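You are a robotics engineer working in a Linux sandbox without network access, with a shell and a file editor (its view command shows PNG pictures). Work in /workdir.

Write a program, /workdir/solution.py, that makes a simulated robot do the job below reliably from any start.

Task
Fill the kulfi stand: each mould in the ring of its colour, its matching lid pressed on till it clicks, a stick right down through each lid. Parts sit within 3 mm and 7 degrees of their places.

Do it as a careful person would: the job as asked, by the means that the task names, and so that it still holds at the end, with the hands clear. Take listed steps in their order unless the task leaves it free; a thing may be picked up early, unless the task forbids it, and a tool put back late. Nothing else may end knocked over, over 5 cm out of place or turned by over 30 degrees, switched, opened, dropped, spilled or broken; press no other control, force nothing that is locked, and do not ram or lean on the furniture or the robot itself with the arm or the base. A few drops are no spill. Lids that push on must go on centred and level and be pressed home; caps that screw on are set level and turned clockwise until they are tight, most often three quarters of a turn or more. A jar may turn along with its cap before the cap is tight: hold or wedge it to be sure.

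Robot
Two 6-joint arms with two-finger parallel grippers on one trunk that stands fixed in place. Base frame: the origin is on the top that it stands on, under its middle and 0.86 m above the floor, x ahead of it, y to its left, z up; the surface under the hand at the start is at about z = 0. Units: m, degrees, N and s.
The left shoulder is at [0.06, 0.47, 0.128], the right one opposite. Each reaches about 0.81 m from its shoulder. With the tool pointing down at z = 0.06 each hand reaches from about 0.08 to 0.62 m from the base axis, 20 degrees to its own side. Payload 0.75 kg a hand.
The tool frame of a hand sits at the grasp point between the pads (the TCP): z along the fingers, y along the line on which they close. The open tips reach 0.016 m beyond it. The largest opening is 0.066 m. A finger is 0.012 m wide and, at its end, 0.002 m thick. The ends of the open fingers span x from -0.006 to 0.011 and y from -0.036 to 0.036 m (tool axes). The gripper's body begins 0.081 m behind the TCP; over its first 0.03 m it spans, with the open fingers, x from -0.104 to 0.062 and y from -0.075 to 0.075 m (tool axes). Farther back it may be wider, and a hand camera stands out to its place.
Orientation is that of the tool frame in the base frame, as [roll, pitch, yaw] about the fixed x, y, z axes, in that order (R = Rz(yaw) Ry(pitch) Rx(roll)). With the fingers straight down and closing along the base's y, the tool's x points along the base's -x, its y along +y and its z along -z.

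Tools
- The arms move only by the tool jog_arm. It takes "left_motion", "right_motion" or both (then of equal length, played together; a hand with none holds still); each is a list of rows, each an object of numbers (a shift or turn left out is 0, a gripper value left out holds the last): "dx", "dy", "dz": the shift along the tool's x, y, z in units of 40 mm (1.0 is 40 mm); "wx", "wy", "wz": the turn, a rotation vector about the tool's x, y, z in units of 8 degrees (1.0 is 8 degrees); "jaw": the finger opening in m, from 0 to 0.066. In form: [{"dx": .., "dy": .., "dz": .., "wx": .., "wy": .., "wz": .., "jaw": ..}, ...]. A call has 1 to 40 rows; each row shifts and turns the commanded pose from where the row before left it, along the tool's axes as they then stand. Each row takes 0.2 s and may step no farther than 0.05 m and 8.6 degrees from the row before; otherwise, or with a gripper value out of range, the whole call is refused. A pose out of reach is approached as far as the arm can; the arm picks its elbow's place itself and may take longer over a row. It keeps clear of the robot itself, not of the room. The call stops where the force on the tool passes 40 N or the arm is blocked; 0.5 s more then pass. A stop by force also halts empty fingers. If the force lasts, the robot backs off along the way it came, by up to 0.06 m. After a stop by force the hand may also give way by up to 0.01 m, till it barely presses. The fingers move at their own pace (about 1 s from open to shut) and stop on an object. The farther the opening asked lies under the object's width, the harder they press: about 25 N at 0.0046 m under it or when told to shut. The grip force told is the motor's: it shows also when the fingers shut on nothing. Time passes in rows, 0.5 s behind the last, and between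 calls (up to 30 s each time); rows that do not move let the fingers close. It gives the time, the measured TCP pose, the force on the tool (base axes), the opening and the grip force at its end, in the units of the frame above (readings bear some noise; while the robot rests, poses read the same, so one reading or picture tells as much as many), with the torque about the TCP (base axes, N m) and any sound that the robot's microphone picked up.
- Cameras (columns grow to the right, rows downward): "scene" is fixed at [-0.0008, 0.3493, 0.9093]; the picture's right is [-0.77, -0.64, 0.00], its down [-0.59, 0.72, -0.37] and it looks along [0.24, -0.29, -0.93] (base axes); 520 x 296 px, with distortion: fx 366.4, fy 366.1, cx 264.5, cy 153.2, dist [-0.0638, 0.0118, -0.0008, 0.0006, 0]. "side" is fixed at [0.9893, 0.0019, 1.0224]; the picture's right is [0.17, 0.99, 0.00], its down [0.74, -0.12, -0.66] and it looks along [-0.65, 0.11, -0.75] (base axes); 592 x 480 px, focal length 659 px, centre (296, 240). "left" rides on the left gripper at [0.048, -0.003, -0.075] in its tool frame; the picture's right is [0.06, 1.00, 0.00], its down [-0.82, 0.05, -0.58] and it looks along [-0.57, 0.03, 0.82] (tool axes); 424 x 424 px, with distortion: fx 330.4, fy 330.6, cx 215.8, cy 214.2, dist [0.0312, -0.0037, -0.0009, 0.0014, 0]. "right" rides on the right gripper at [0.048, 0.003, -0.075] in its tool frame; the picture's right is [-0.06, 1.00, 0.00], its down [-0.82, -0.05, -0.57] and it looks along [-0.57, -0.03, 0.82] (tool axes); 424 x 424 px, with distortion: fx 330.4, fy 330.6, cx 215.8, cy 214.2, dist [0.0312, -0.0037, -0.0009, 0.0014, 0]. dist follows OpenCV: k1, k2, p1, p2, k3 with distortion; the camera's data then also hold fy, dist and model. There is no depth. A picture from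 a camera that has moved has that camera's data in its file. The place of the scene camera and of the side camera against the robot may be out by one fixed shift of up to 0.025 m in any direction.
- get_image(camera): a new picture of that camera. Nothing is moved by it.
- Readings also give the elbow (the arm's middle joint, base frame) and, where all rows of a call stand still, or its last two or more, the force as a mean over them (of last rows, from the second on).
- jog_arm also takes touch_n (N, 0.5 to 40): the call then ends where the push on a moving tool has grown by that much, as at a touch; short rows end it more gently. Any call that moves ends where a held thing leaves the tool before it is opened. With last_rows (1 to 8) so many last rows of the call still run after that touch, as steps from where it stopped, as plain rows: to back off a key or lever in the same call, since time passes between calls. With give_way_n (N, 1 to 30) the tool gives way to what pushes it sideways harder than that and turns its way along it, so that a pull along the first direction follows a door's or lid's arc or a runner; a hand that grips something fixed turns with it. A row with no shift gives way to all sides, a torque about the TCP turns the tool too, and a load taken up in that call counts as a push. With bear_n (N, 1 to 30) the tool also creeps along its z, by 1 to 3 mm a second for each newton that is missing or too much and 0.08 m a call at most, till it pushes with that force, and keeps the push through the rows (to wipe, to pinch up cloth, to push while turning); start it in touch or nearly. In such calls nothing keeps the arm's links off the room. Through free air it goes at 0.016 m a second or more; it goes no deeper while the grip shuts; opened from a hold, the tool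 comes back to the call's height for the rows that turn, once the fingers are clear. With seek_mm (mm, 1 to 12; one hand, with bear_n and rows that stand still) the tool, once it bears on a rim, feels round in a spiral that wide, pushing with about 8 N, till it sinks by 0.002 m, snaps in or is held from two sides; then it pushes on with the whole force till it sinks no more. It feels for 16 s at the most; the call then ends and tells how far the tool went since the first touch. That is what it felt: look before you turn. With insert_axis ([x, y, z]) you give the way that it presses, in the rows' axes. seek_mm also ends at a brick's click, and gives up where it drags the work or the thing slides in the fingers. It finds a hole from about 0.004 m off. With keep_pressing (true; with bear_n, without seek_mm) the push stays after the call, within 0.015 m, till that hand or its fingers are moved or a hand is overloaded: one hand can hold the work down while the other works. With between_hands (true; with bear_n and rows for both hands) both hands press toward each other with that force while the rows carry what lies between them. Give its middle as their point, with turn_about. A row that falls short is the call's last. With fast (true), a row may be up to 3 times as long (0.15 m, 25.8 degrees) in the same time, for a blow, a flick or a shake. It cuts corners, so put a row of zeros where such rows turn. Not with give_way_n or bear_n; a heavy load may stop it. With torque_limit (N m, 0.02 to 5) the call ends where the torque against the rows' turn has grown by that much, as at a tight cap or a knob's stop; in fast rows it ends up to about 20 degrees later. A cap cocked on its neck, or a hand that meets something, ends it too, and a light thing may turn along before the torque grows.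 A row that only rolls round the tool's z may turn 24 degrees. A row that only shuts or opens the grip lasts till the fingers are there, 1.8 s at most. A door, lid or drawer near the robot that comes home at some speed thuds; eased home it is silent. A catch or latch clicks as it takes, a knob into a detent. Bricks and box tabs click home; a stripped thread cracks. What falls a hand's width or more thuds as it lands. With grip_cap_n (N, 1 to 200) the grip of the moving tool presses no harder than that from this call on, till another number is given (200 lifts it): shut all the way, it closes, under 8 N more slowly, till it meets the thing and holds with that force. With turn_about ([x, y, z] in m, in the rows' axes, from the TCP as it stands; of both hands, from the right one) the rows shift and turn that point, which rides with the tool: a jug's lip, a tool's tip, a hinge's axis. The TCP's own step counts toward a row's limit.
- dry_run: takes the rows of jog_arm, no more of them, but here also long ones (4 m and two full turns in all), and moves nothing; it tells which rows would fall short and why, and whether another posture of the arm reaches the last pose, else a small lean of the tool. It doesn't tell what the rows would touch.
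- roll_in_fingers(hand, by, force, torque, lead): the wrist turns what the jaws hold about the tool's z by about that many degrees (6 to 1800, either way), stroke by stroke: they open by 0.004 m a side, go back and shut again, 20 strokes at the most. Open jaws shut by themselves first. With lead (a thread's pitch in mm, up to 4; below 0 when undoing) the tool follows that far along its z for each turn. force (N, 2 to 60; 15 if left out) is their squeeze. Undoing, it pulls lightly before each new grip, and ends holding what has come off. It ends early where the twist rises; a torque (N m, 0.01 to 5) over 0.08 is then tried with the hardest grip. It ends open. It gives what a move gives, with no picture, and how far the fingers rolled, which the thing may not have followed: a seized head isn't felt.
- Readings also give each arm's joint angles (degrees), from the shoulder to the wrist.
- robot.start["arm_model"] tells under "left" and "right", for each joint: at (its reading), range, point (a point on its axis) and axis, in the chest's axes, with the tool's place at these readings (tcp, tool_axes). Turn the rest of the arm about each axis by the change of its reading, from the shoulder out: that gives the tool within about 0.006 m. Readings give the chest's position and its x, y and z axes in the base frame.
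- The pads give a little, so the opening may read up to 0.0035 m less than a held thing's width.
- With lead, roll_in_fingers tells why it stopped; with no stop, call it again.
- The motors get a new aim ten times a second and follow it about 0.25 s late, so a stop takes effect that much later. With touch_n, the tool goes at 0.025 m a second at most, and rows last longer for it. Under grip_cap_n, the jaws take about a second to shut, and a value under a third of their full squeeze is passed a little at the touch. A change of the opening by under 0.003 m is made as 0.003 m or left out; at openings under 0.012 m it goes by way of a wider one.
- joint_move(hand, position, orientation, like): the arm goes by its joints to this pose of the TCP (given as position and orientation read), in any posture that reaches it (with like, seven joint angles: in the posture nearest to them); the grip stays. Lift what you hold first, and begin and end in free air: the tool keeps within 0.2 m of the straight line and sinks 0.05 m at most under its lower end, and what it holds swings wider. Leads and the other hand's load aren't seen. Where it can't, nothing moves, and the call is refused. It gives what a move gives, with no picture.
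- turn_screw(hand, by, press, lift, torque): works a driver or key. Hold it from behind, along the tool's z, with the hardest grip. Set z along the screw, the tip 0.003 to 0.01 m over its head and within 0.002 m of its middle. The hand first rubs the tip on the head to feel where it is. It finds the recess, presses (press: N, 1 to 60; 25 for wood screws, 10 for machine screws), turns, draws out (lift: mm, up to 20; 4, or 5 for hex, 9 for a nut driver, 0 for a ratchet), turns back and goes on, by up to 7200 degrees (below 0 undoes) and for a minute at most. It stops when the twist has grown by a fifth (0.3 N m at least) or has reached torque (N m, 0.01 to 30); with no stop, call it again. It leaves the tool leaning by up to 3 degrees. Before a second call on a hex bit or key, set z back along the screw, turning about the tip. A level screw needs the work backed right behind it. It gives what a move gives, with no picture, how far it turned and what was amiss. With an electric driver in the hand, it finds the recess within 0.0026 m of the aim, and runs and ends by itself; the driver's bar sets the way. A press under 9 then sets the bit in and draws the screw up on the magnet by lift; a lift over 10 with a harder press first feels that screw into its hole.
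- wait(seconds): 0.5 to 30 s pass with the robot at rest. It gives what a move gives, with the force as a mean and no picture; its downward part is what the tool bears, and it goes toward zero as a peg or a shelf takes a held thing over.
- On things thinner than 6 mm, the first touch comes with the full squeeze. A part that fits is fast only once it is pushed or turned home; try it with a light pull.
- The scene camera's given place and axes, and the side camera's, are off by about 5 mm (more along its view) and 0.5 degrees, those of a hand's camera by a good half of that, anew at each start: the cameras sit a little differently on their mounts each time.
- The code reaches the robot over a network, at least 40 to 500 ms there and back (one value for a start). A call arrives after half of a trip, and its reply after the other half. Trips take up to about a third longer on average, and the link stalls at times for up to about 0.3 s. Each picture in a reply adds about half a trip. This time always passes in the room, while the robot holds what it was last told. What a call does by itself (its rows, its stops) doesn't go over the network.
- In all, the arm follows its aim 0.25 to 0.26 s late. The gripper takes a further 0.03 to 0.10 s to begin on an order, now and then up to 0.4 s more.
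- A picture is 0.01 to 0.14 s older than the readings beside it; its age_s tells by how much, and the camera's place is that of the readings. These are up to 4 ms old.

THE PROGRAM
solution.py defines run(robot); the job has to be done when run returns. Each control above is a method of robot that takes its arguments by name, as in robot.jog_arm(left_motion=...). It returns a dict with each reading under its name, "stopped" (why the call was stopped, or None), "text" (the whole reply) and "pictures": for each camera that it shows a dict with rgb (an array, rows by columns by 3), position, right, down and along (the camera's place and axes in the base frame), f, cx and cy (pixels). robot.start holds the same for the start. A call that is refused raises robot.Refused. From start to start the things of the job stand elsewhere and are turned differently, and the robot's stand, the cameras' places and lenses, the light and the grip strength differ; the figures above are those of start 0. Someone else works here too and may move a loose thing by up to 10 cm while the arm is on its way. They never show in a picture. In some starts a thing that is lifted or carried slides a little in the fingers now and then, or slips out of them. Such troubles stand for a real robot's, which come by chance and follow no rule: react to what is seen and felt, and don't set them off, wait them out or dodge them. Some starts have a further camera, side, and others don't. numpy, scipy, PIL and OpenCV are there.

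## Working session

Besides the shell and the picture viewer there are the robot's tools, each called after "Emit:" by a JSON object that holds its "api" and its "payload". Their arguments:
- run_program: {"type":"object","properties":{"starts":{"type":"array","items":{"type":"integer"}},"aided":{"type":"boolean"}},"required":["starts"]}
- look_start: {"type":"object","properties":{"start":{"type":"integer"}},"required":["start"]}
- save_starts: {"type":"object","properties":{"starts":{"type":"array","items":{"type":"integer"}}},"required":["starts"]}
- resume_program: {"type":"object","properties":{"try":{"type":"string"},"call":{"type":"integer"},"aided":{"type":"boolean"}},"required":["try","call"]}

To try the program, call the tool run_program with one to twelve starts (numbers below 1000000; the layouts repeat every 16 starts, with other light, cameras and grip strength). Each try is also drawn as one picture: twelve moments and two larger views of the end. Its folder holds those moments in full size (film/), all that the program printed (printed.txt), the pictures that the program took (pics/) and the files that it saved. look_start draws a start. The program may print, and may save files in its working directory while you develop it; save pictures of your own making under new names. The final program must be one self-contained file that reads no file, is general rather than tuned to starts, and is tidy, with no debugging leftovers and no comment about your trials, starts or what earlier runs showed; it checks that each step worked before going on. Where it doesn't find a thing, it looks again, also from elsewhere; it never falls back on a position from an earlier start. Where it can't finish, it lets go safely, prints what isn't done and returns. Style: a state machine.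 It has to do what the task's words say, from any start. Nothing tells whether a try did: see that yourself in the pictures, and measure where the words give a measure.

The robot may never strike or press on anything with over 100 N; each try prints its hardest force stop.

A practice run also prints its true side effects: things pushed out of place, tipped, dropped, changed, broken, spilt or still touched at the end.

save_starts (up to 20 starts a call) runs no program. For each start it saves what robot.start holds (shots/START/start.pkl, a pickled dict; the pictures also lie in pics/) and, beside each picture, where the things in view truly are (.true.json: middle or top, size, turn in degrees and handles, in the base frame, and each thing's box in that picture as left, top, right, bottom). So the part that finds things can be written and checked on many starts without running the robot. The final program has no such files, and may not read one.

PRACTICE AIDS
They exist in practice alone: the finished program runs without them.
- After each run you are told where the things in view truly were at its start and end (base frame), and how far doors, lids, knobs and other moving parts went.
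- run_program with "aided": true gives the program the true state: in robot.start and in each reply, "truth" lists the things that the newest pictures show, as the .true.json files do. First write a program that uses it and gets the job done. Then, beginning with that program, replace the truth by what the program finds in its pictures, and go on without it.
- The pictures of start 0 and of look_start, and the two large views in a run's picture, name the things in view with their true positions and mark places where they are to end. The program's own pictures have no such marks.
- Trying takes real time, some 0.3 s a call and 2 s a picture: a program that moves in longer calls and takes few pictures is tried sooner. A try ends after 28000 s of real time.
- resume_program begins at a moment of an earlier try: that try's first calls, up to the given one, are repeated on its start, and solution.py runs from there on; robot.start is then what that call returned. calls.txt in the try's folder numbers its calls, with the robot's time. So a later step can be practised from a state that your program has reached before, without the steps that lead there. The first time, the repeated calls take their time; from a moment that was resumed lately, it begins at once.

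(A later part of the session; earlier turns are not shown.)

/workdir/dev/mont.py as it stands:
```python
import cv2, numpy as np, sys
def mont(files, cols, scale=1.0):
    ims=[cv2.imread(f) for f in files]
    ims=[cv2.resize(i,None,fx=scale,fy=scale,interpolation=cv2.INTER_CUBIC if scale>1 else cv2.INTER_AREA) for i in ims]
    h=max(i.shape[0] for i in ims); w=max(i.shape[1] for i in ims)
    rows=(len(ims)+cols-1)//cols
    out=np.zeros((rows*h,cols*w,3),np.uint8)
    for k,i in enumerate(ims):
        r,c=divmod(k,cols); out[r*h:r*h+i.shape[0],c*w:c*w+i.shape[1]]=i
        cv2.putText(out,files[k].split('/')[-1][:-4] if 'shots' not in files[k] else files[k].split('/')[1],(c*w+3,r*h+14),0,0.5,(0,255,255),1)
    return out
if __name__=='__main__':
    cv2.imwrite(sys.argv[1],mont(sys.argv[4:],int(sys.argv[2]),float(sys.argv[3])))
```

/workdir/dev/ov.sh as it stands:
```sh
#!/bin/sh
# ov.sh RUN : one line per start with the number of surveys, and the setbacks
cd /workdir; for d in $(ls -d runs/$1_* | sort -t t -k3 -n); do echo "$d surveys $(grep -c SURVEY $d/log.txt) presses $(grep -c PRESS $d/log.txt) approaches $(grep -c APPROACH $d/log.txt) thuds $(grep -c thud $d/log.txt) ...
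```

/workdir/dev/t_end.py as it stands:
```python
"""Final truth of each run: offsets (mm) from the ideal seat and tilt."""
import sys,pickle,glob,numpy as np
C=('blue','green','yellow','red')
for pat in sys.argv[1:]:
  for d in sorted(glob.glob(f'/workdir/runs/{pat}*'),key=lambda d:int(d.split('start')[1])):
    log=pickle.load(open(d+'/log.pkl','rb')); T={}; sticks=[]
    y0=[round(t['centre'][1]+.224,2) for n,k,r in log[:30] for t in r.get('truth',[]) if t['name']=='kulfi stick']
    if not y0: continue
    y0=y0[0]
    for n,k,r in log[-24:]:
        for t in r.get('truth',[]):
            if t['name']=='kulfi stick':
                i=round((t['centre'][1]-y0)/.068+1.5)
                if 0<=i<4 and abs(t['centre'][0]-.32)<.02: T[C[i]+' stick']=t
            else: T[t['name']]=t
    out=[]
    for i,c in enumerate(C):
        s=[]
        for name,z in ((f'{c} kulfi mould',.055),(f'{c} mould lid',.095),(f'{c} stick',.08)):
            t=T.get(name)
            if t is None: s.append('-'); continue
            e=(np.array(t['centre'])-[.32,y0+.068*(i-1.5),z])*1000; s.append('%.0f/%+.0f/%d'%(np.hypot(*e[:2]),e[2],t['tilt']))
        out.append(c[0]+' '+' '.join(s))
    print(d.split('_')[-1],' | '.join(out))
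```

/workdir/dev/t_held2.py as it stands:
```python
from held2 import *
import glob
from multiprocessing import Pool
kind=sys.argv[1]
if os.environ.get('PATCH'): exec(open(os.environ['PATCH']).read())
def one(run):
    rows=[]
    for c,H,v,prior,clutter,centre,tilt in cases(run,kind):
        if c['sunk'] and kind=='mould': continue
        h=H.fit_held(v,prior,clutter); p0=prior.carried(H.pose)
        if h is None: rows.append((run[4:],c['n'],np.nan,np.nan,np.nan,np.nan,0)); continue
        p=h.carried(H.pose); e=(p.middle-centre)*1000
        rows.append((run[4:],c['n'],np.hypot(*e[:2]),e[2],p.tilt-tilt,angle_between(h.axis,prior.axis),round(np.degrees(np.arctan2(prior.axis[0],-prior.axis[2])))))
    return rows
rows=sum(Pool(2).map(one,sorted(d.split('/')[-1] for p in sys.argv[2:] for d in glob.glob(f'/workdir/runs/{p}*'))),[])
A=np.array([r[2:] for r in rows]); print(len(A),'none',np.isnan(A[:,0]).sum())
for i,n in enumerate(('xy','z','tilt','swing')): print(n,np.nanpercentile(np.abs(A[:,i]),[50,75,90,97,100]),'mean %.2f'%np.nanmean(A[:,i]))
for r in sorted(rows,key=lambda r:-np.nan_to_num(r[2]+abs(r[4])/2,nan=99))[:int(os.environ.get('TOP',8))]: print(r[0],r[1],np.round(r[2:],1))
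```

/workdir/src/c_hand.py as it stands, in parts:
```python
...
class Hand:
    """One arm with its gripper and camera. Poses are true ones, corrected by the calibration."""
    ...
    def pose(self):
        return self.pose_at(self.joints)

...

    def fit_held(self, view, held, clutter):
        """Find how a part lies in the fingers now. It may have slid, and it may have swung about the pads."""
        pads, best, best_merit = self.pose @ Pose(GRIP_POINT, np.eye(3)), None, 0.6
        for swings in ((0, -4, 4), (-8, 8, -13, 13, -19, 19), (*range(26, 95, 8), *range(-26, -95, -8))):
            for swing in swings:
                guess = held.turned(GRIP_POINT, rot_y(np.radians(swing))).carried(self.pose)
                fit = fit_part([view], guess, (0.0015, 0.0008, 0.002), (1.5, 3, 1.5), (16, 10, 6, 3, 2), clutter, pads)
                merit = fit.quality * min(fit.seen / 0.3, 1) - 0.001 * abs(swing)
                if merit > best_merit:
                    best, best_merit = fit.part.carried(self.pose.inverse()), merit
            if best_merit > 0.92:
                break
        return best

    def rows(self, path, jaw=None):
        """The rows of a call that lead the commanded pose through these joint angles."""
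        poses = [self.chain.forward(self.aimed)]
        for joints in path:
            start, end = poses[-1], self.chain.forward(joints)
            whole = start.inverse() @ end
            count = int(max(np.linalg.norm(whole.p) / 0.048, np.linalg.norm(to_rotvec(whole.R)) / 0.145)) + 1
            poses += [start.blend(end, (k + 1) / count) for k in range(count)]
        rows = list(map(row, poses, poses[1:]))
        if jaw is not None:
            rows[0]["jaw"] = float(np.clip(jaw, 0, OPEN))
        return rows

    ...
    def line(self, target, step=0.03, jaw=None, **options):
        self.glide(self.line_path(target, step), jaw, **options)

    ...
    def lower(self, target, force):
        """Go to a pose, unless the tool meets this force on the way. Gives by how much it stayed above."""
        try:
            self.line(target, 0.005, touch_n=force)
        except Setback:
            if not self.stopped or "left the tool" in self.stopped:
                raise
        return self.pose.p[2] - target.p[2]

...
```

Emit:
{"api": "run_program", "payload": {"starts": [25,26,21,13,14,15,6,16], "aided": true}}

```text
start 25: the program ran to its end; ended at 774 s after 360 calls; force stops 0; side effects: none; picture: runs/020_start25/film.png
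truly, at the start (base frame, m): red kulfi mould middle [0.135, 0.209, 0.019], turned -94.0 degrees; kulfi stick middle [0.236, 0.026, 0.062], turned -90.0 degrees; yellow kulfi mould middle [0.195, 0.359, 0.046], turned -122.0 degrees; kulfi stick middle [0.296, 0.026, 0.062], turned -90.0 degrees; green kulfi mould middle [0.217, 0.093, 0.046], turned 125.0 degrees; kulfi stick middle [0.356, 0.026, 0.062], turned -90.0 degrees; blue kulfi mould middle [0.18, 0.278, 0.046], turned -173.0 degrees; kulfi stick middle [0.416, 0.025, 0.062], turned -90.0 degrees; red mould lid middle [0.367, 0.45, 0.02], turned 178.0 degrees; yellow mould lid middle [0.432, 0.173, 0.02], turned 26.0 degrees; green mould lid middle [0.265, 0.465, 0.02], turned -90.0 degrees; blue mould lid middle [0.48, 0.318, 0.018], turned 119.0 degrees; spice box lid middle [0.3, -0.48, 0.072], turned -90.0 degrees; round spice box middle [0.3, -0.48, 0.028], turned -90.0 degrees; peanut meal bowl middle [0.2, -0.29, 0.019], turned -90.0 degrees; sev plate middle [0.675, -0.47, 0.009], turned -90.0 degrees
truly, at the end (base frame, m): red kulfi mould middle [0.32, 0.351, 0.055], turned -49.0 degrees; kulfi stick middle [0.32, 0.148, 0.08], turned -76.0 degrees; yellow kulfi mould middle [0.32, 0.284, 0.055], turned -105.0 degrees; kulfi stick middle [0.319, 0.216, 0.08], turned -79.0 degrees; green kulfi mould middle [0.319, 0.216, 0.055], turned 128.0 degrees; kulfi stick middle [0.32, 0.284, 0.08], turned -69.0 degrees; blue kulfi mould middle [0.32, 0.148, 0.055], turned 178.0 degrees; kulfi stick middle [0.32, 0.351, 0.08], turned -47.0 degrees; red mould lid middle [0.32, 0.351, 0.095], turned 164.0 degrees; yellow mould lid middle [0.32, 0.284, 0.095], turned 158.0 degrees; green mould lid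 middle [0.319, 0.216, 0.095], turned -141.0 degrees; blue mould lid middle [0.32, 0.148, 0.095], turned -98.0 degrees; spice box lid middle [0.3, -0.48, 0.072], turned -90.0 degrees; kulfi stand middle [0.32, 0.25, 0.032], turned -90.0 degrees; grey parts board middle [0.325, 0.25, 0.024], turned -90.0 degrees; round spice box middle [0.3, -0.48, 0.028], turned -90.0 degrees
truly, parts that move: lime press lever turns from 0 (shut) to 100 (open) degrees: 100 at the start, 100 to 100 on the way, 100 at the end; coffee mill crank turns from 0 (shut) to 360 (open) degrees: 0 at the start, 0 to 0 on the way, 0 at the end; coconut scraper crank turns from 0 (shut) to 360 (open) degrees: 0 at the start, 0 to 0 on the way, 0 at the end
The stand is filled.

start 26: the program ran to its end; ended at 611 s after 361 calls; force stops 0; side effects: none; picture: runs/020_start26/film.png
truly, at the start (base frame, m): red kulfi mould middle [0.184, 0.225, 0.046], turned 84.0 degrees; kulfi stick middle [0.236, 0.076, 0.062], turned -90.0 degrees; yellow kulfi mould middle [0.193, 0.44, 0.046], turned -180.0 degrees; kulfi stick middle [0.296, 0.076, 0.062], turned -90.0 degrees; green kulfi mould middle [0.223, 0.13, 0.046], turned -90.0 degrees; kulfi stick middle [0.356, 0.076, 0.062], turned -90.0 degrees; blue kulfi mould middle [0.187, 0.323, 0.046], turned -67.0 degrees; kulfi stick middle [0.416, 0.075, 0.062], turned -90.0 degrees; red mould lid middle [0.355, 0.515, 0.02], turned -90.0 degrees; yellow mould lid middle [0.441, 0.147, 0.02], turned 65.0 degrees; green mould lid middle [0.265, 0.515, 0.02], turned -90.0 degrees; blue mould lid middle [0.437, 0.469, 0.02], turned 36.0 degrees; spice box lid middle [0.3, -0.43, 0.072], turned -90.0 degrees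; round spice box middle [0.3, -0.43, 0.028], turned -90.0 degrees; kulfi stand middle [0.32, 0.3, 0.032], turned -90.0 degrees; grey parts board middle [0.325, 0.3, 0.024], turned -90.0 degrees
truly, at the end (base frame, m): red kulfi mould middle [0.32, 0.401, 0.055], turned 135.0 degrees; kulfi stick middle [0.319, 0.198, 0.08], turned -66.0 degrees; yellow kulfi mould middle [0.32, 0.334, 0.055], turned -94.0 degrees; kulfi stick middle [0.321, 0.266, 0.08], turned -72.0 degrees; green kulfi mould middle [0.32, 0.266, 0.055], turned -86.0 degrees; kulfi stick middle [0.32, 0.333, 0.08], turned -76.0 degrees; blue kulfi mould middle [0.319, 0.198, 0.055], turned -74.0 degrees; kulfi stick middle [0.321, 0.401, 0.08], turned -50.0 degrees; red mould lid middle [0.32, 0.401, 0.095], turned -109.0 degrees; yellow mould lid middle [0.32, 0.334, 0.095], turned 86.0 degrees; green mould lid middle [0.32, 0.266, 0.095], turned -153.0 degrees; blue mould lid middle [0.319, 0.198, 0.095], turned -149.0 degrees; spice box lid middle [0.3, -0.43, 0.072], turned -90.0 degrees; kulfi stand middle [0.32, 0.3, 0.032], turned -90.0 degrees; grey parts board middle [0.325, 0.3, 0.024], turned -90.0 degrees; round spice box middle [0.3, -0.43, 0.028], turned -90.0 degrees
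truly, parts that move: lime press lever turns from 0 (shut) to 100 (open) degrees: 100 at the start, 100 to 100 on the way, 100 at the end; coffee mill crank turns from 0 (shut) to 360 (open) degrees: 0 at the start, 0 to 0 on the way, 0 at the end; coconut scraper crank turns from 0 (shut) to 360 (open) degrees: 0 at the start, 0 to 0 on the way, 0 at the end
The stand is filled.

start 21: the program ran to its end; ended at 609 s after 326 calls; force stops 0; side effects: none; picture: runs/020_start21/film.png
truly, at the start (base frame, m): red kulfi mould middle [0.192, 0.152, 0.046], turned -113.0 degrees; kulfi stick middle [0.236, -0.024, 0.062], turned -90.0 degrees; yellow kulfi mould middle [0.186, 0.325, 0.046], turned 116.0 degrees; kulfi stick middle [0.296, -0.024, 0.062], turned -90.0 degrees; green kulfi mould middle [0.223, 0.044, 0.046], turned 21.0 degrees; kulfi stick middle [0.356, -0.024, 0.062], turned -90.0 degrees; blue kulfi mould middle [0.195, 0.229, 0.046], turned 163.0 degrees; kulfi stick middle [0.416, -0.025, 0.062], turned -90.0 degrees; red mould lid middle [0.355, 0.415, 0.02], turned -90.0 degrees; yellow mould lid middle [0.464, 0.114, 0.02], turned -132.0 degrees; green mould lid middle [0.265, 0.415, 0.02], turned -90.0 degrees; blue mould lid middle [0.491, 0.288, 0.016], turned -3.0 degrees; grey parts board middle [0.325, 0.2, 0.024], turned -90.0 degrees; coconut scraper crank middle [0.46, -0.177, 0.11], turned to 0.0 degrees (shut 0.0, open 360.0); kulfi stand middle [0.32, 0.2, 0.032], turned -90.0 degrees; coffee mill crank middle [0.58, 0.04, 0.114], turned to 0.0 degrees (shut 0.0, open 360.0)
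truly, at the end (base frame, m): red kulfi mould middle [0.32, 0.302, 0.055], turned -78.0 degrees; kulfi stick middle [0.32, 0.098, 0.08], turned -61.0 degrees; yellow kulfi mould middle [0.32, 0.235, 0.055], turned 105.0 degrees; kulfi stick middle [0.32, 0.165, 0.08], turned -76.0 degrees; green kulfi mould middle [0.32, 0.165, 0.055], turned 32.0 degrees; kulfi stick middle [0.32, 0.235, 0.08], turned -66.0 degrees; blue kulfi mould middle [0.321, 0.098, 0.055], turned 164.0 degrees; kulfi stick middle [0.32, 0.302, 0.08], turned -130.0 degrees; red mould lid middle [0.32, 0.302, 0.095], turned -109.0 degrees; yellow mould lid middle [0.32, 0.235, 0.095], turned -52.0 degrees; green mould lid middle [0.32, 0.165, 0.095], turned -117.0 degrees; blue mould lid middle [0.321, 0.098, 0.095], turned -156.0 degrees; spice box lid middle [0.3, -0.53, 0.072], turned -90.0 degrees; kulfi stand middle [0.32, 0.2, 0.032], turned -90.0 degrees; grey parts board middle [0.325, 0.2, 0.024], turned -90.0 degrees; round spice box middle [0.3, -0.53, 0.028], turned -90.0 degrees
truly, parts that move: coconut scraper crank turns from 0 (shut) to 360 (open) degrees: 0 at the start, 0 to 0 on the way, 0 at the end; coffee mill crank turns from 0 (shut) to 360 (open) degrees: 0 at the start, 0 to 0 on the way, 0 at the end; lime press lever turns from 0 (shut) to 100 (open) degrees: 100 at the start, 100 to 100 on the way, 100 at the end
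The stand is filled.

start 13: the program ran to its end; ended at 637 s after 382 calls; force stops 0; side effects: none; picture: runs/020_start13/film.png
truly, at the start (base frame, m): red kulfi mould middle [0.22, 0.155, 0.046], turned -90.0 degrees; kulfi stick middle [0.236, -0.024, 0.062], turned -90.0 degrees; yellow kulfi mould middle [0.183, 0.385, 0.046], turned 65.0 degrees; kulfi stick middle [0.296, -0.024, 0.062], turned -90.0 degrees; green kulfi mould middle [0.245, 0.026, 0.046], turned 2.0 degrees; kulfi stick middle [0.356, -0.024, 0.062], turned -90.0 degrees; blue kulfi mould middle [0.137, 0.272, 0.018], turned -94.0 degrees; kulfi stick middle [0.416, -0.024, 0.062], turned -90.0 degrees; red mould lid middle [0.36, 0.447, 0.02], turned -176.0 degrees; yellow mould lid middle [0.492, 0.13, 0.016], turned -116.0 degrees; green mould lid middle [0.265, 0.415, 0.02], turned -90.0 degrees; blue mould lid middle [0.453, 0.283, 0.02], turned -176.0 degrees; spice box lid middle [0.3, -0.53, 0.072], turned -90.0 degrees; coconut scraper crank middle [0.46, -0.177, 0.11], turned to 0.0 degrees (shut 0.0, open 360.0); rolling pin middle [0.35, 0.535, 0.019], turned -90.0 degrees; coconut half middle [0.24, -0.24, 0.025], turned -90.0 degrees
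truly, at the end (base frame, m): red kulfi mould middle [0.32, 0.301, 0.055], turned -52.0 degrees; kulfi stick middle [0.32, 0.097, 0.08], turned -85.0 degrees; yellow kulfi mould middle [0.321, 0.234, 0.055], turned 48.0 degrees; kulfi stick middle [0.32, 0.166, 0.08], turned -72.0 degrees; green kulfi mould middle [0.32, 0.166, 0.055], turned 24.0 degrees; kulfi stick middle [0.32, 0.234, 0.08], turned -63.0 degrees; blue kulfi mould middle [0.32, 0.097, 0.055], turned 91.0 degrees; kulfi stick middle [0.321, 0.301, 0.08], turned -113.0 degrees; red mould lid middle [0.32, 0.301, 0.095], turned 161.0 degrees; yellow mould lid middle [0.321, 0.234, 0.095], turned 23.0 degrees; green mould lid middle [0.32, 0.166, 0.095], turned -111.0 degrees; blue mould lid middle [0.32, 0.097, 0.095], turned -16.0 degrees; spice box lid middle [0.3, -0.53, 0.072], turned -90.0 degrees; kulfi stand middle [0.32, 0.2, 0.032], turned -90.0 degrees; grey parts board middle [0.325, 0.2, 0.024], turned -90.0 degrees; coconut half middle [0.24, -0.24, 0.025], turned -90.0 degrees
truly, parts that move: coconut scraper crank turns from 0 (shut) to 360 (open) degrees: 0 at the start, 0 to 0 on the way, 0 at the end; lime press lever turns from 0 (shut) to 100 (open) degrees: 100 at the start, 100 to 100 on the way, 100 at the end; coffee mill crank turns from 0 (shut) to 360 (open) degrees: 0 at the start, 0 to 0 on the way, 0 at the end
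The stand is filled.

start 14: the program ran to its end; ended at 695 s after 396 calls; force stops 0; side effects: none; picture: runs/020_start14/film.png
truly, at the start (base frame, m): red kulfi mould middle [0.178, 0.089, 0.046], turned 85.0 degrees; kulfi stick middle [0.236, -0.075, 0.062], turned -90.0 degrees; yellow kulfi mould middle [0.138, 0.281, 0.019], turned 87.0 degrees; kulfi stick middle [0.296, -0.074, 0.062], turned -90.0 degrees; green kulfi mould middle [0.22, 0.015, 0.046], turned -90.0 degrees; kulfi stick middle [0.356, -0.074, 0.062], turned -90.0 degrees; blue kulfi mould middle [0.237, 0.203, 0.046], turned 115.0 degrees; kulfi stick middle [0.416, -0.074, 0.062], turned -90.0 degrees; red mould lid middle [0.355, 0.365, 0.02], turned -90.0 degrees; yellow mould lid middle [0.479, 0.07, 0.019], turned -51.0 degrees; green mould lid middle [0.265, 0.365, 0.02], turned -90.0 degrees; blue mould lid middle [0.431, 0.335, 0.02], turned -161.0 degrees; coconut scraper crank middle [0.46, -0.227, 0.11], turned to 0.0 degrees (shut 0.0, open 360.0); kulfi stand middle [0.32, 0.15, 0.032], turned -90.0 degrees; grey parts board middle [0.325, 0.15, 0.024], turned -90.0 degrees; coffee mill crank middle [0.58, -0.01, 0.114], turned to 0.0 degrees (shut 0.0, open 360.0)
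truly, at the end (base frame, m): red kulfi mould middle [0.32, 0.253, 0.055], turned 118.0 degrees; kulfi stick middle [0.321, 0.049, 0.08], turned -78.0 degrees; yellow kulfi mould middle [0.32, 0.183, 0.055], turned -121.0 degrees; kulfi stick middle [0.321, 0.116, 0.08], turned -85.0 degrees; green kulfi mould middle [0.321, 0.116, 0.055], turned -62.0 degrees; kulfi stick middle [0.32, 0.183, 0.08], turned 72.0 degrees; blue kulfi mould middle [0.321, 0.048, 0.055], turned 97.0 degrees; kulfi stick middle [0.32, 0.252, 0.08], turned -128.0 degrees; red mould lid middle [0.32, 0.253, 0.095], turned -96.0 degrees; yellow mould lid middle [0.32, 0.183, 0.095], turned -41.0 degrees; green mould lid middle [0.321, 0.116, 0.095], turned -114.0 degrees; blue mould lid middle [0.321, 0.048, 0.095], turned -41.0 degrees; kulfi stand middle [0.32, 0.15, 0.032], turned -90.0 degrees; spice box lid middle [0.3, -0.58, 0.072], turned -90.0 degrees; grey parts board middle [0.325, 0.15, 0.024], turned -90.0 degrees; round spice box middle [0.3, -0.58, 0.028], turned -90.0 degrees
truly, parts that move: coconut scraper crank turns from 0 (shut) to 360 (open) degrees: 0 at the start, 0 to 0 on the way, 0 at the end; coffee mill crank turns from 0 (shut) to 360 (open) degrees: 0 at the start, 0 to 0 on the way, 0 at the end; lime press lever turns from 0 (shut) to 100 (open) degrees: 100 at the start, 100 to 100 on the way, 100 at the end
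grip: something is in the way of the stick
The stand is filled.

start 15: the program ran to its end; ended at 794 s after 376 calls; force stops 0; side effects: none; picture: runs/020_start15/film.png
truly, at the start (base frame, m): red kulfi mould middle [0.22, 0.155, 0.046], turned -90.0 degrees; kulfi stick middle [0.236, -0.024, 0.062], turned -90.0 degrees; yellow kulfi mould middle [0.188, 0.341, 0.046], turned -137.0 degrees; kulfi stick middle [0.296, -0.024, 0.062], turned -90.0 degrees; green kulfi mould middle [0.181, 0.056, 0.046], turned 46.0 degrees; kulfi stick middle [0.356, -0.024, 0.062], turned -90.0 degrees; blue kulfi mould middle [0.136, 0.244, 0.019], turned 80.0 degrees; kulfi stick middle [0.416, -0.024, 0.062], turned -90.0 degrees; red mould lid middle [0.37, 0.397, 0.02], turned 165.0 degrees; yellow mould lid middle [0.491, 0.055, 0.016], turned -95.0 degrees; green mould lid middle [0.265, 0.415, 0.02], turned -90.0 degrees; blue mould lid middle [0.44, 0.309, 0.02], turned -128.0 degrees; spice box lid middle [0.3, -0.53, 0.072], turned -90.0 degrees; round spice box middle [0.3, -0.53, 0.028], turned -90.0 degrees; peanut meal bowl middle [0.2, -0.34, 0.019], turned -90.0 degrees; rolling pin middle [0.35, 0.535, 0.019], turned -90.0 degrees
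truly, at the end (base frame, m): red kulfi mould middle [0.32, 0.302, 0.055], turned -59.0 degrees; kulfi stick middle [0.319, 0.099, 0.08], turned -74.0 degrees; yellow kulfi mould middle [0.32, 0.234, 0.055], turned -156.0 degrees; kulfi stick middle [0.32, 0.165, 0.08], turned -66.0 degrees; green kulfi mould middle [0.32, 0.165, 0.055], turned 57.0 degrees; kulfi stick middle [0.319, 0.234, 0.08], turned -64.0 degrees; blue kulfi mould middle [0.319, 0.099, 0.055], turned -133.0 degrees; kulfi stick middle [0.32, 0.302, 0.08], turned 43.0 degrees; red mould lid middle [0.32, 0.302, 0.095], turned -5.0 degrees; yellow mould lid middle [0.32, 0.234, 0.095], turned 51.0 degrees; green mould lid middle [0.32, 0.165, 0.095], turned -114.0 degrees; blue mould lid middle [0.319, 0.099, 0.095], turned 35.0 degrees; spice box lid middle [0.3, -0.53, 0.072], turned -90.0 degrees; kulfi stand middle [0.32, 0.2, 0.032], turned -90.0 degrees; grey parts board middle [0.325, 0.2, 0.024], turned -90.0 degrees; round spice box middle [0.3, -0.53, 0.028], turned -90.0 degrees
truly, parts that move: lime press lever turns from 0 (shut) to 100 (open) degrees: 100 at the start, 100 to 100 on the way, 100 at the end; coffee mill crank turns from 0 (shut) to 360 (open) degrees: 0 at the start, 0 to 0 on the way, 0 at the end; coconut scraper crank turns from 0 (shut) to 360 (open) degrees: 0 at the start, 0 to 0 on the way, 0 at the end
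grip: the red lid is no longer there
enter: the blue lid has turned in the fingers
The stand is filled.

start 6: the program ran to its end; ended at 692 s after 358 calls; force stops 0; side effects: none; picture: runs/020_start6/film.png
truly, at the start (base frame, m): red kulfi mould middle [0.22, 0.155, 0.046], turned -90.0 degrees; kulfi stick middle [0.236, -0.024, 0.062], turned -90.0 degrees; yellow kulfi mould middle [0.138, 0.287, 0.018], turned -89.0 degrees; kulfi stick middle [0.296, -0.024, 0.062], turned -90.0 degrees; green kulfi mould middle [0.226, 0.043, 0.046], turned 21.0 degrees; kulfi stick middle [0.356, -0.024, 0.062], turned -90.0 degrees; blue kulfi mould middle [0.236, 0.243, 0.046], turned -90.0 degrees; kulfi stick middle [0.416, -0.024, 0.062], turned -90.0 degrees; red mould lid middle [0.355, 0.415, 0.02], turned -90.0 degrees; yellow mould lid middle [0.487, 0.085, 0.017], turned -102.0 degrees; green mould lid middle [0.265, 0.415, 0.02], turned -90.0 degrees; blue mould lid middle [0.422, 0.299, 0.02], turned 101.0 degrees; coconut scraper crank middle [0.46, -0.177, 0.11], turned to 0.0 degrees (shut 0.0, open 360.0); grey parts board middle [0.325, 0.2, 0.024], turned -90.0 degrees; kulfi stand middle [0.32, 0.2, 0.032], turned -90.0 degrees; coconut half middle [0.24, -0.24, 0.025], turned -90.0 degrees
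truly, at the end (base frame, m): red kulfi mould middle [0.32, 0.301, 0.055], turned -59.0 degrees; kulfi stick middle [0.321, 0.097, 0.08], turned -76.0 degrees; yellow kulfi mould middle [0.32, 0.234, 0.055], turned 90.0 degrees; kulfi stick middle [0.321, 0.165, 0.08], turned -69.0 degrees; green kulfi mould middle [0.321, 0.165, 0.055], turned 38.0 degrees; kulfi stick middle [0.32, 0.234, 0.08], turned -67.0 degrees; blue kulfi mould middle [0.321, 0.097, 0.055], turned -108.0 degrees; kulfi stick middle [0.321, 0.301, 0.08], turned -126.0 degrees; red mould lid middle [0.32, 0.301, 0.095], turned -114.0 degrees; yellow mould lid middle [0.32, 0.234, 0.095], turned 33.0 degrees; green mould lid middle [0.321, 0.165, 0.095], turned -127.0 degrees; blue mould lid middle [0.321, 0.097, 0.095], turned -98.0 degrees; spice box lid middle [0.3, -0.53, 0.072], turned -90.0 degrees; kulfi stand middle [0.32, 0.2, 0.032], turned -90.0 degrees; grey parts board middle [0.325, 0.2, 0.024], turned -90.0 degrees; round spice box middle [0.3, -0.53, 0.028], turned -90.0 degrees
truly, parts that move: coconut scraper crank turns from 0 (shut) to 360 (open) degrees: 0 at the start, 0 to 0 on the way, 0 at the end; lime press lever turns from 0 (shut) to 100 (open) degrees: 100 at the start, 100 to 100 on the way, 100 at the end; coffee mill crank turns from 0 (shut) to 360 (open) degrees: 0 at the start, 0 to 0 on the way, 0 at the end
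The stand is filled.

start 16: the program ran to its end; ended at 678 s after 450 calls; force stops 0; side effects: none; picture: runs/020_start16/film.png
truly, at the start (base frame, m): red kulfi mould middle [0.213, 0.127, 0.046], turned -23.0 degrees; kulfi stick middle [0.236, -0.025, 0.062], turned -90.0 degrees; yellow kulfi mould middle [0.133, 0.318, 0.018], turned -113.0 degrees; kulfi stick middle [0.296, -0.024, 0.062], turned -90.0 degrees; green kulfi mould middle [0.22, 0.065, 0.046], turned -90.0 degrees; kulfi stick middle [0.356, -0.024, 0.062], turned -90.0 degrees; blue kulfi mould middle [0.184, 0.227, 0.046], turned 148.0 degrees; kulfi stick middle [0.416, -0.024, 0.062], turned -90.0 degrees; red mould lid middle [0.38, 0.39, 0.02], turned 38.0 degrees; yellow mould lid middle [0.481, 0.098, 0.018], turned -116.0 degrees; green mould lid middle [0.265, 0.415, 0.02], turned -90.0 degrees; blue mould lid middle [0.396, 0.267, 0.02], turned -85.0 degrees; spice box lid middle [0.3, -0.53, 0.072], turned -90.0 degrees; rolling pin middle [0.35, 0.535, 0.019], turned -90.0 degrees; peanut meal bowl middle [0.2, -0.34, 0.019], turned -90.0 degrees; lime press lever middle [0.655, 0.38, 0.307], turned to 100.0 degrees (shut 0.0, open 100.0)
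truly, at the end (base frame, m): red kulfi mould middle [0.32, 0.301, 0.055], turned 20.0 degrees; kulfi stick middle [0.32, 0.098, 0.08], turned -75.0 degrees; yellow kulfi mould middle [0.32, 0.234, 0.055], turned 39.0 degrees; kulfi stick middle [0.32, 0.165, 0.08], turned -66.0 degrees; green kulfi mould middle [0.32, 0.165, 0.055], turned -69.0 degrees; kulfi stick middle [0.319, 0.234, 0.08], turned -61.0 degrees; blue kulfi mould middle [0.32, 0.098, 0.055], turned 145.0 degrees; kulfi stick middle [0.32, 0.302, 0.08], turned 39.0 degrees; red mould lid middle [0.32, 0.301, 0.095], turned 12.0 degrees; yellow mould lid middle [0.32, 0.234, 0.095], turned 2.0 degrees; green mould lid middle [0.32, 0.165, 0.095], turned -128.0 degrees; blue mould lid middle [0.32, 0.098, 0.095], turned 15.0 degrees; spice box lid middle [0.3, -0.53, 0.072], turned -90.0 degrees; kulfi stand middle [0.32, 0.2, 0.032], turned -90.0 degrees; grey parts board middle [0.325, 0.2, 0.024], turned -90.0 degrees; peanut meal bowl middle [0.2, -0.34, 0.019], turned -90.0 degrees
truly, parts that move: lime press lever turns from 0 (shut) to 100 (open) degrees: 100 at the start, 100 to 100 on the way, 100 at the end; coffee mill crank turns from 0 (shut) to 360 (open) degrees: 0 at the start, 0 to 0 on the way, 0 at the end; coconut scraper crank turns from 0 (shut) to 360 (open) degrees: 0 at the start, 0 to 0 on the way, 0 at the end
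The stand is filled.
```

```bash
cd /workdir; dev/ov.sh 020; python3 dev/t_end.py 020; for d in runs/020_*; do echo $d $(grep -c dry_run $d/log.txt) $(grep -c "fall short" $d/log.txt); done
```

```text
runs/020_start6 surveys 2 presses 4 approaches 12 thuds 0
runs/020_start13 surveys 2 presses 4 approaches 12 thuds 0
runs/020_start14 surveys 3 presses 4 approaches 13 thuds 0
273  463 !!! grip: something is in the way of the stick
runs/020_start15 surveys 3 presses 4 approaches 13 thuds 0
107  231     still False [100.   0.   0.]
107  231 !!! grip: the red lid is no longer there
242  520 !!! enter: the blue lid has turned in the fingers
runs/020_start16 surveys 3 presses 4 approaches 13 thuds 0
runs/020_start21 surveys 2 presses 4 approaches 12 thuds 0
runs/020_start25 surveys 3 presses 4 approaches 12 thuds 0
runs/020_start26 surveys 2 presses 4 approaches 12 thuds 0
start6 b 1/+0/0 1/+0/0 1/+0/0 | g 1/+0/0 1/+0/0 1/+0/0 | y 0/+0/0 0/+0/0 0/+0/0 | r 1/+0/0 1/+0/0 1/+0/0
start13 b 1/+0/0 1/+0/0 1/+0/0 | g 0/+0/0 0/+0/0 0/+0/0 | y 1/+0/0 1/+0/0 0/+0/0 | r 1/+0/0 1/+0/0 1/+0/0
start14 b 1/+0/0 1/+0/0 1/+0/0 | g 1/+0/0 1/+0/0 1/+0/0 | y 1/+0/0 1/+0/0 1/+0/0 | r 1/+0/0 1/+0/0 0/+0/0
start15 b 1/+0/0 1/+0/0 1/+0/0 | g 1/+0/0 1/+0/0 1/+0/0 | y 0/+0/0 0/+0/0 1/+0/0 | r 0/+0/0 0/+0/0 0/+0/0
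start16 b 0/+0/0 0/+0/0 0/+0/0 | g 1/+0/0 1/+0/0 1/+0/0 | y 0/+0/0 0/+0/0 1/+0/0 | r 1/+0/0 1/+0/0 0/+0/0
start21 b 1/+0/0 1/+0/0 0/+0/0 | g 1/+0/0 1/+0/0 1/+0/0 | y 1/+0/0 1/+0/0 1/+0/0 | r 0/+0/0 0/+0/0 0/+0/0
start25 b 0/+0/0 0/+0/0 0/+0/0 | g 1/+0/0 1/+0/0 1/+0/0 | y 0/+0/0 0/+0/0 0/+0/0 | r 1/+0/0 1/+0/0 1/+0/0
start26 b 1/+0/0 1/+0/0 1/+0/0 | g 0/+0/0 0/+0/0 1/+0/0 | y 0/+0/0 0/+0/0 1/+0/0 | r 1/+0/0 1/+0/0 1/+0/0
runs/020_start13 42 8
runs/020_start14 21 0
runs/020_start15 3 0
runs/020_start16 80 7
runs/020_start21 0 0
runs/020_start25 6 0
runs/020_start26 25 13
runs/020_start6 23 0
```

```bash
cd /workdir; awk '$1>=262 && $1<=277' runs/020_start14/log.txt | cut -c1-200; echo; awk '$1>=232 && $1<=256' runs/020_start15/log.txt | cut -c1-210; ls runs/020_start14/a27*; ls runs/020_start15/a2[345]*
```

```text
262  437      mv 1 [317.9 250.9 121.5] hd 60 ln -51 lead [ 2.4 -0.5  5.4] F [-0.8  1.  -1.2] gap 12.6 q 
263  438      mv 1 [318.  250.8 121.6] hd 60 ln -51 lead [ 2.3 -0.4  5.3] F [-0.5  0.5 -0.1] gap 35.6 q 
264  440      mv 4 [333.1 277.4 146.6] hd 60 ln -51 lead [ 3.3  0.8 10.7] F [ 1.  -0.1 -2.8] gap 35.6 q 
264  440 CHECK ('stick', 'red') 1
265  445      mv 22 [286.8 205.4 200.2] hd 59 ln 9 lead [ 0.6 -0.2 -0.5] F [ 1.1 -0.6  1.6] gap 65.9 q [54, 0, 96, -10, 87, 110]
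266  445     fit red lid mid [316.6 249.8  96.2] ax [ 0.   0.6 57.3] moved [-0.1  1.3  0.2] seen 0.38 q 1.00 | err [-0.2  0.3  1.2] tilt 1/0
266  445     fit stick mid [316.6 249.4  80.2] ax [ 0.3  0.6 57.3] moved [ 0.  -0.1 -1. ] seen 1.00 q 1.00 | err [-0.1  1.   0.2] tilt 1/0
266  445 APPROACH ('stick', 'yellow') 1
268  458      mv 54 [299.6 -49.8 148. ] hd 150 ln -50 lead [ 0.1 -3.7  8.4] F [-1.6  3.7 -0.2] gap 65.9 q [76, 24, 87, -54, 44, -107]
269  458     still True [100.   92.9  61.9]
269  458     fit stick mid [351.5 -78.8  60.6] ax [ 0.5  1.  57.3] moved [0.3 0.2 0. ] seen 1.00 q 0.44 | err [ 1.1 -1.  -1.4] tilt 1/1
269  458 TAKE ('stick', 'yellow') 1
270  460      mv 4 [326.3 -65.2 120.1] hd 150 ln -49 lead [ 3.7 -3.4  9.4] F [-1.8  5.5  0.4] gap 65.9 q 
271  460     still True [100.   94.7  62. ]
272  461      mv 2 [331.6 -68.6 115.5] hd 150 ln -50 lead [ 3.7 -3.1  8.9] F [-1.9  5.3  0.8] gap 42.5 q 
273  463      mv 6 [344.6 -78.2 109.2] hd 150 ln -50 lead [ 3.8 -1.2  2.1] F [-2.   4.7  3.3] gap 35.6 q 
273  463     lowered: miss [-1.8 -2.1  5.7] F [-2.   4.7  3.3]
273  463 !!! grip: something is in the way of the stick
273  463 RECOVER ('stick', 'yellow') 1
274  464      mv 1 [345.1 -78.6 109.5] hd 150 ln -50 lead [ 0.1 -1.5 13.7] F [ 1.  -2.1 -0.5] gap 35.6 q 
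275  465      mv 1 [345.  -78.6 109.4] hd 150 ln -50 lead [ 0.2 -1.5 13.8] F [ 0.9 -2.5 -0.2] gap 60.5 q 
276  467      mv 5 [344.2 -78.5 146.3] hd 150 ln -50 lead [ 1.3 -1.4 28.8] F [ 0.2 -1.2 -2.4] gap 60.5 q 
276  467 SURVEY ('stick', 'yellow') 1

232  497      mv 4 [432.6 319.7  64.2] hd 140 ln -10 lead [ 0.6 -0.7  0.9] F [0.7 0.4 1.8] gap 66.1 q 
233  497     still True [99.5 99.9 20.4]
234  499      mv 2 [433.4 319.1  55.6] hd 140 ln -10 lead [ 0.8 -1.1  1.6] F [ 1.3 -0.7  2.4] gap 38.8 q 
235  501      mv 6 [435.6 316.7  36.3] hd 140 ln -10 lead [ 1.3 -1.5  1.3] F [ 0.7 -1.   2.4] gap 35.7 q 
235  501     lowered: miss [-0.7  0.1 -0.1] F [ 0.7 -1.   2.4]
236  503      mv 1 [436.  316.7  35.9] hd 141 ln -10 lead [ 0.6 -1.5  1.7] F [-0.9  0.7  5.9] gap 15.0 q 
236  503 CARRY ('lid', 'blue') 1
237  505      mv 5 [436.8 315.5  75.6] hd 141 ln -10 lead [ 4.1 -1.4 14.7] F [ 0.4  0.3 -2.8] gap 15.0 q 
239  516      mv 45 [324.1  99.  142.9] hd -60 ln -10 lead [-0.6 -0.9  3.6] F [ 0.6 -0.7  1.4] gap 15.0 q [55, 27, 68, 1, 94, -6]
240  516     held blue lid mid [321.4 103.3 126.2] ax [-3.1  3.9 57.1] lean 15.0 slid [1.1 0.3 1. ] seen 0.42 q 0.82 n27 | err [0.6 0.4 0.2] tilt 5/1
240  516 ENTER ('lid', 'blue') 1
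241  520      mv 3 [324.5  97.1 129.9] hd -60 ln -15 lead [ 2.3 -1.9  5.7] F [-3.6  5.2 -1.3] gap 15.0 q 
242  520     held blue lid mid [321.4 102.3 115. ] ax [ 2.5 -3.7 57.1] lean 10.7 slid [ 0.5  0.3 -0.2] seen 0.60 q 0.93 n3 | err [ 0.6 -0.7  1. ] tilt 4/4
242  520 !!! enter: the blue lid has turned in the fingers
242  520 RECOVER ('lid', 'blue') 1
242  520 CARRY ('lid', 'blue') 1
243  522      mv 3 [323.7  99.2 145.5] hd -62 ln -11 lead [-0.7 -1.3 14. ] F [ 4.1 -7.   1.3] gap 15.0 q 
244  522     held blue lid mid [321.3 103.7 129.9] ax [ 0.3 -0.8 57.3] lean 9.8 slid [ 0.4  0.3 -0.3] seen 0.44 q 0.85 n27 | err [ 0.5 -0.3  1.9] tilt 1/0
244  522 ENTER ('lid', 'blue') 1
245  526      mv 3 [322.9  97.7 131.3] hd -62 ln -10 lead [-0.3 -0.3 13.1] F [ 3.7 -6.1  0.6] gap 15.0 q 
246  526     held blue lid mid [320.3 101.8 114.7] ax [-0.6  0.8 57.3] lean 10.7 slid [ 0.6  0.3 -0.2] seen 0.38 q 0.90 n27 | err [ 0.5 -0.1  1.7] tilt 1/1
247  530      mv 2 [323.2  97.6 121.9] hd -62 ln -11 lead [ 2.8 -1.4  6.2] F [-3.5  4.9 -1.6] gap 15.0 q 
248  531      mv 1 [325.3  98.3 128.5] hd -62 ln -11 lead [ 1.  -1.4 19.2] F [-0.3 -0.7 -2.4] gap 15.0 q 
249  533      mv 2 [323.6  98.6 122.8] hd -62 ln -10 lead [-0.6 -1.7 14.8] F [ 4.  -7.  -0.2] gap 15.0 q 
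249  533     settled: miss [-0.   0.2 -0. ]
249  533 SET_DOWN ('lid', 'blue') 1
250  535    # jog_arm {'stopped': "stopped in row 4 (left hand): the force on the tool changed by as much as was asked; the commanded pose now lies on the row's line, as far along as the tool got", 'stopped in 
250  535     lowered: miss [-0.3 -0.4  1.9] F [ 1.9 -2.2  4.2]
251  536      mv 1 [322.9  98.7 115.5] hd -62 ln -11 lead [ 1.7 -2.5  7.3] F [-0.4  1.4 -2.7] gap 15.0 q 
252  538      mv 1 [322.5  97.9 116.2] hd -62 ln -11 lead [ 2.1 -1.7  6.6] F [-0.4  1.2 -1.7] gap 36.0 q 
253  539      mv 4 [325.9  90.5 162.8] hd -62 ln -11 lead [ 1.  -1.8 -1.9] F [-3.9  4.7 -1.8] gap 36.0 q 
253  539 CHECK ('lid', 'blue') 1
254  543      mv 14 [299.6 148.9 176.3] hd -62 ln 9 lead [0.6 0.6 5.1] F [ 2.7 -4.8  1. ] gap 66.1 q [52, 2, 98, 4, 70, -11]
255  543     fit blue lid mid [321.5 101.8  96.7] ax [ 0.2 -0.  57.3] moved [-0.3 -0.1  0.7] seen 0.66 q 0.94 | err [ 0.7 -0.1  0.7] tilt 0/0
255  543 PRESS ('lid', 'blue') 2
256  546      mv 9 [323.4  98.6 144.7] hd -60 ln 0 lead [ 0.8 -2.2  3.4] F [-3.2  5.3 -1. ] gap 29.4 q [55, 19, 79, 2, 80, -6]
runs/020_start14/a271_take.jpg
runs/020_start15/a231_approach.jpg
runs/020_start15/a233_take.jpg
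runs/020_start15/a240_carry.jpg
runs/020_start15/a242_enter.jpg
runs/020_start15/a244_carry.jpg
runs/020_start15/a246_enter.jpg
runs/020_start15/a255_check.jpg
```

```bash
cd /workdir; python3 dev/mont.py /tmp/m.png 3 0.6 runs/020_start14/a269_approach.jpg runs/020_start14/a271_take.jpg runs/020_start15/a240_carry.jpg runs/020_start15/a242_enter.jpg runs/020_start15/a244_carry.jpg runs/020_start15/a246_enter.jpg
```

```text
(no output)
```

View /tmp/m.png

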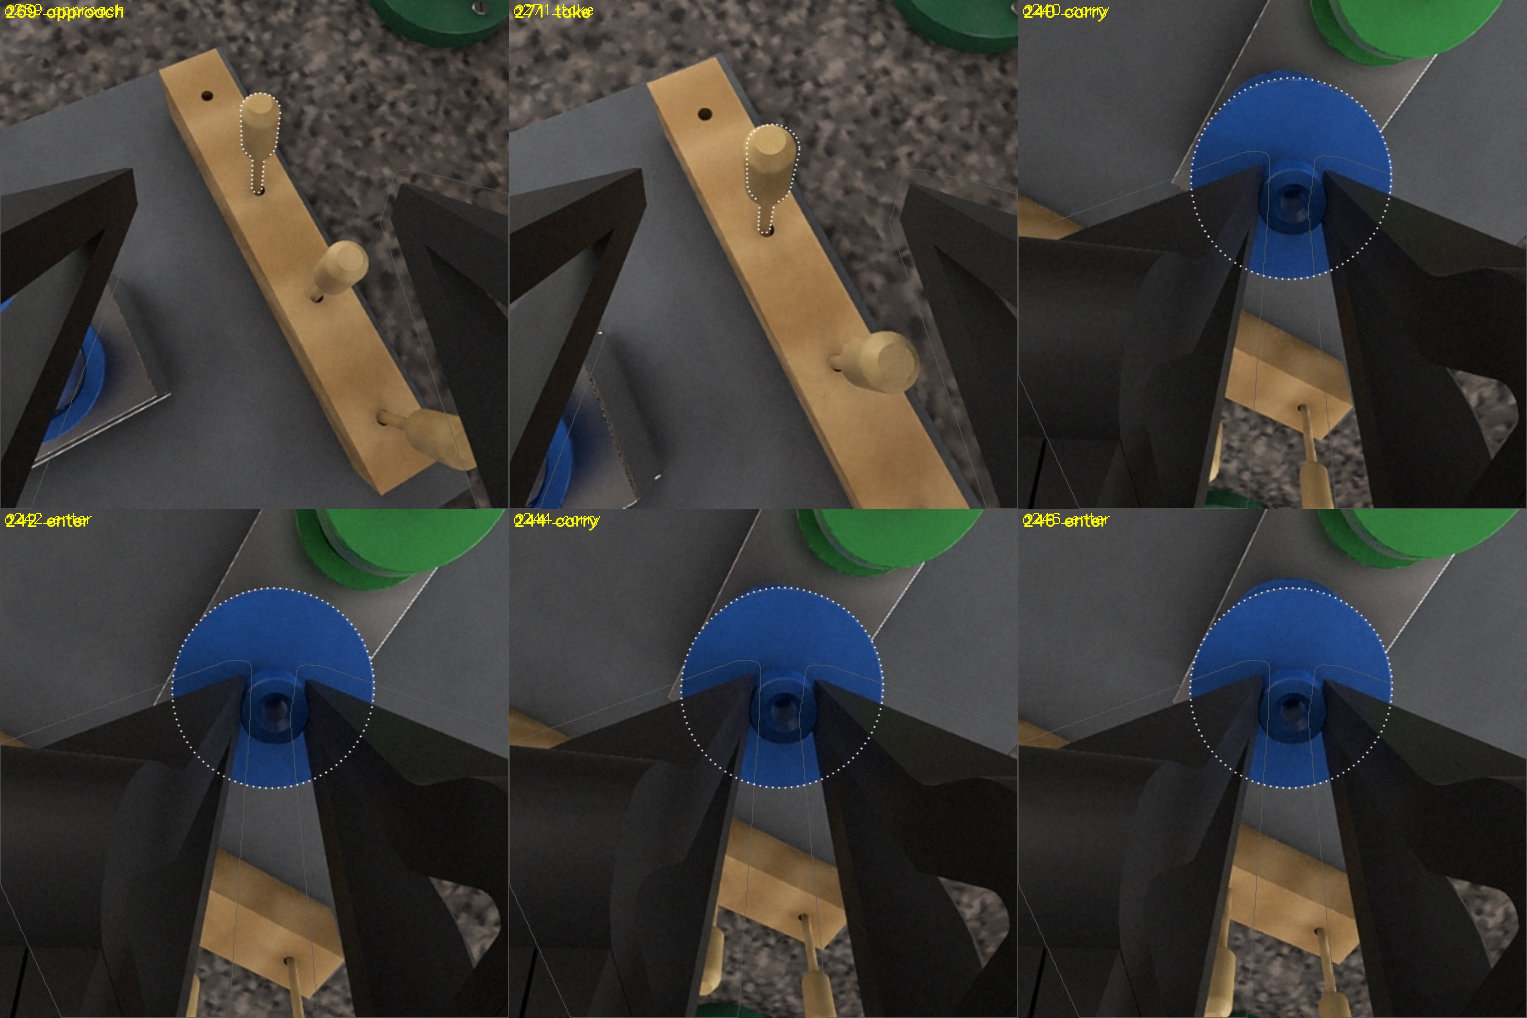

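```bash
cd /workdir; python3 - <<'P'
def sub(f, a, b):
    s=open(f).read(); assert s.count(a)==1, (f, s.count(a), a); open(f,'w').write(s.replace(a,b))
H='src/c_hand.py'
sub(H,'''        try:
            self.line(target, 0.005, touch_n=force)
        except''','''        try:
            self.line(target, 0.005, touch_n=force)
            if self.pose.p[2] > target.p[2] + 0.0025 and self.force[2] < force / 2:
                self.line(target, 0.005, touch_n=force)
        except''')
P
cd dev; python3 held2.py 020; cat > /tmp/p1.py <<'P'
import inspect
src=open('/workdir/src/c_hand.py').read(); a=src.index('    def fit_held'); b=src.index('    def rows')
import textwrap
code=textwrap.dedent(src[a:b]).replace("- 0.001 * abs(swing)","- 0.05 * bool(swing) - 0.001 * abs(swing)").replace("best_merit > 0.92","best_merit > 0.87")
exec(code); Hand.fit_held=fit_held
P
for k in lid stick; do echo == $k; TOP=4 python3 t_held2.py $k 018 020; echo -- patched; TOP=4 PATCH=/tmp/p1.py python3 t_held2.py $k 018 020; done
```

```text
== lid
149 none 0
xy [0.7  0.95 1.31 1.71 2.19] mean 0.73
z [1.36 1.74 2.11 2.48 2.84] mean 1.36
tilt [0.47 0.74 0.98 1.54 5.62] mean 0.05
swing [0.64 0.95 1.34 3.73 6.82] mean 0.88
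start19 151 [  1.8   2.5   5.6   6.7 -25. ]
start19 220 [ 1.6 -1.1  5.5  6.  20. ]
start15 240 [ 0.8  0.2  4.   4.9 10. ]
start19 153 [  1.9   2.8  -1.3   0.9 -25. ]
-- patched
149 none 0
xy [0.7  0.95 1.31 1.7  2.19] mean 0.73
z [1.37 1.72 2.11 2.43 2.87] mean 1.39
tilt [0.48 0.71 0.86 1.07 1.26] mean -0.09
swing [0.56 0.89 1.18 1.41 6.51] mean 0.70
start25 309 [ 2.   1.6 -0.9  6.5 30. ]
start25 307 [ 2.2  1.7 -0.4  6.5 30. ]
start19 155 [  1.7   2.2  -1.1   0.4 -25. ]
start19 151 [  1.7   2.4  -0.9   0.1 -25. ]
== stick
214 none 0
xy [0.89 1.23 1.59 2.05 3.25] mean 0.94
z [0.85 1.23 1.72 2.46 3.02] mean 0.06
tilt [0.4  0.62 0.8  1.01 3.44] mean 0.07
swing [0.76 1.12 1.55 2.39 5.65] mean 0.93
start19 362 [ 3.3 -2.3  3.4  3.4  0. ]
start27 274 [  2.9  -1.   -0.7   0.7 -14. ]
start25 235 [  2.1  -2.4  -1.8   2.4 -15. ]
start27 318 [ 2.4 -1.7  0.5  1.4  0. ]
-- patched
214 none 0
xy [0.9  1.27 1.62 2.07 3.25] mean 0.95
z [0.85 1.2  1.7  2.41 3.11] mean 0.01
tilt [0.4  0.62 0.78 0.99 3.44] mean 0.06
swing [0.77 1.11 1.55 2.39 5.11] mean 0.92
start19 362 [ 3.3 -2.3  3.4  3.4  0. ]
start27 274 [  2.9  -1.   -0.7   0.7 -14. ]
start27 318 [ 2.9  0.  -0.4  0.5  0. ]
start25 235 [  2.1  -2.4  -1.8   2.4 -15. ]
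```

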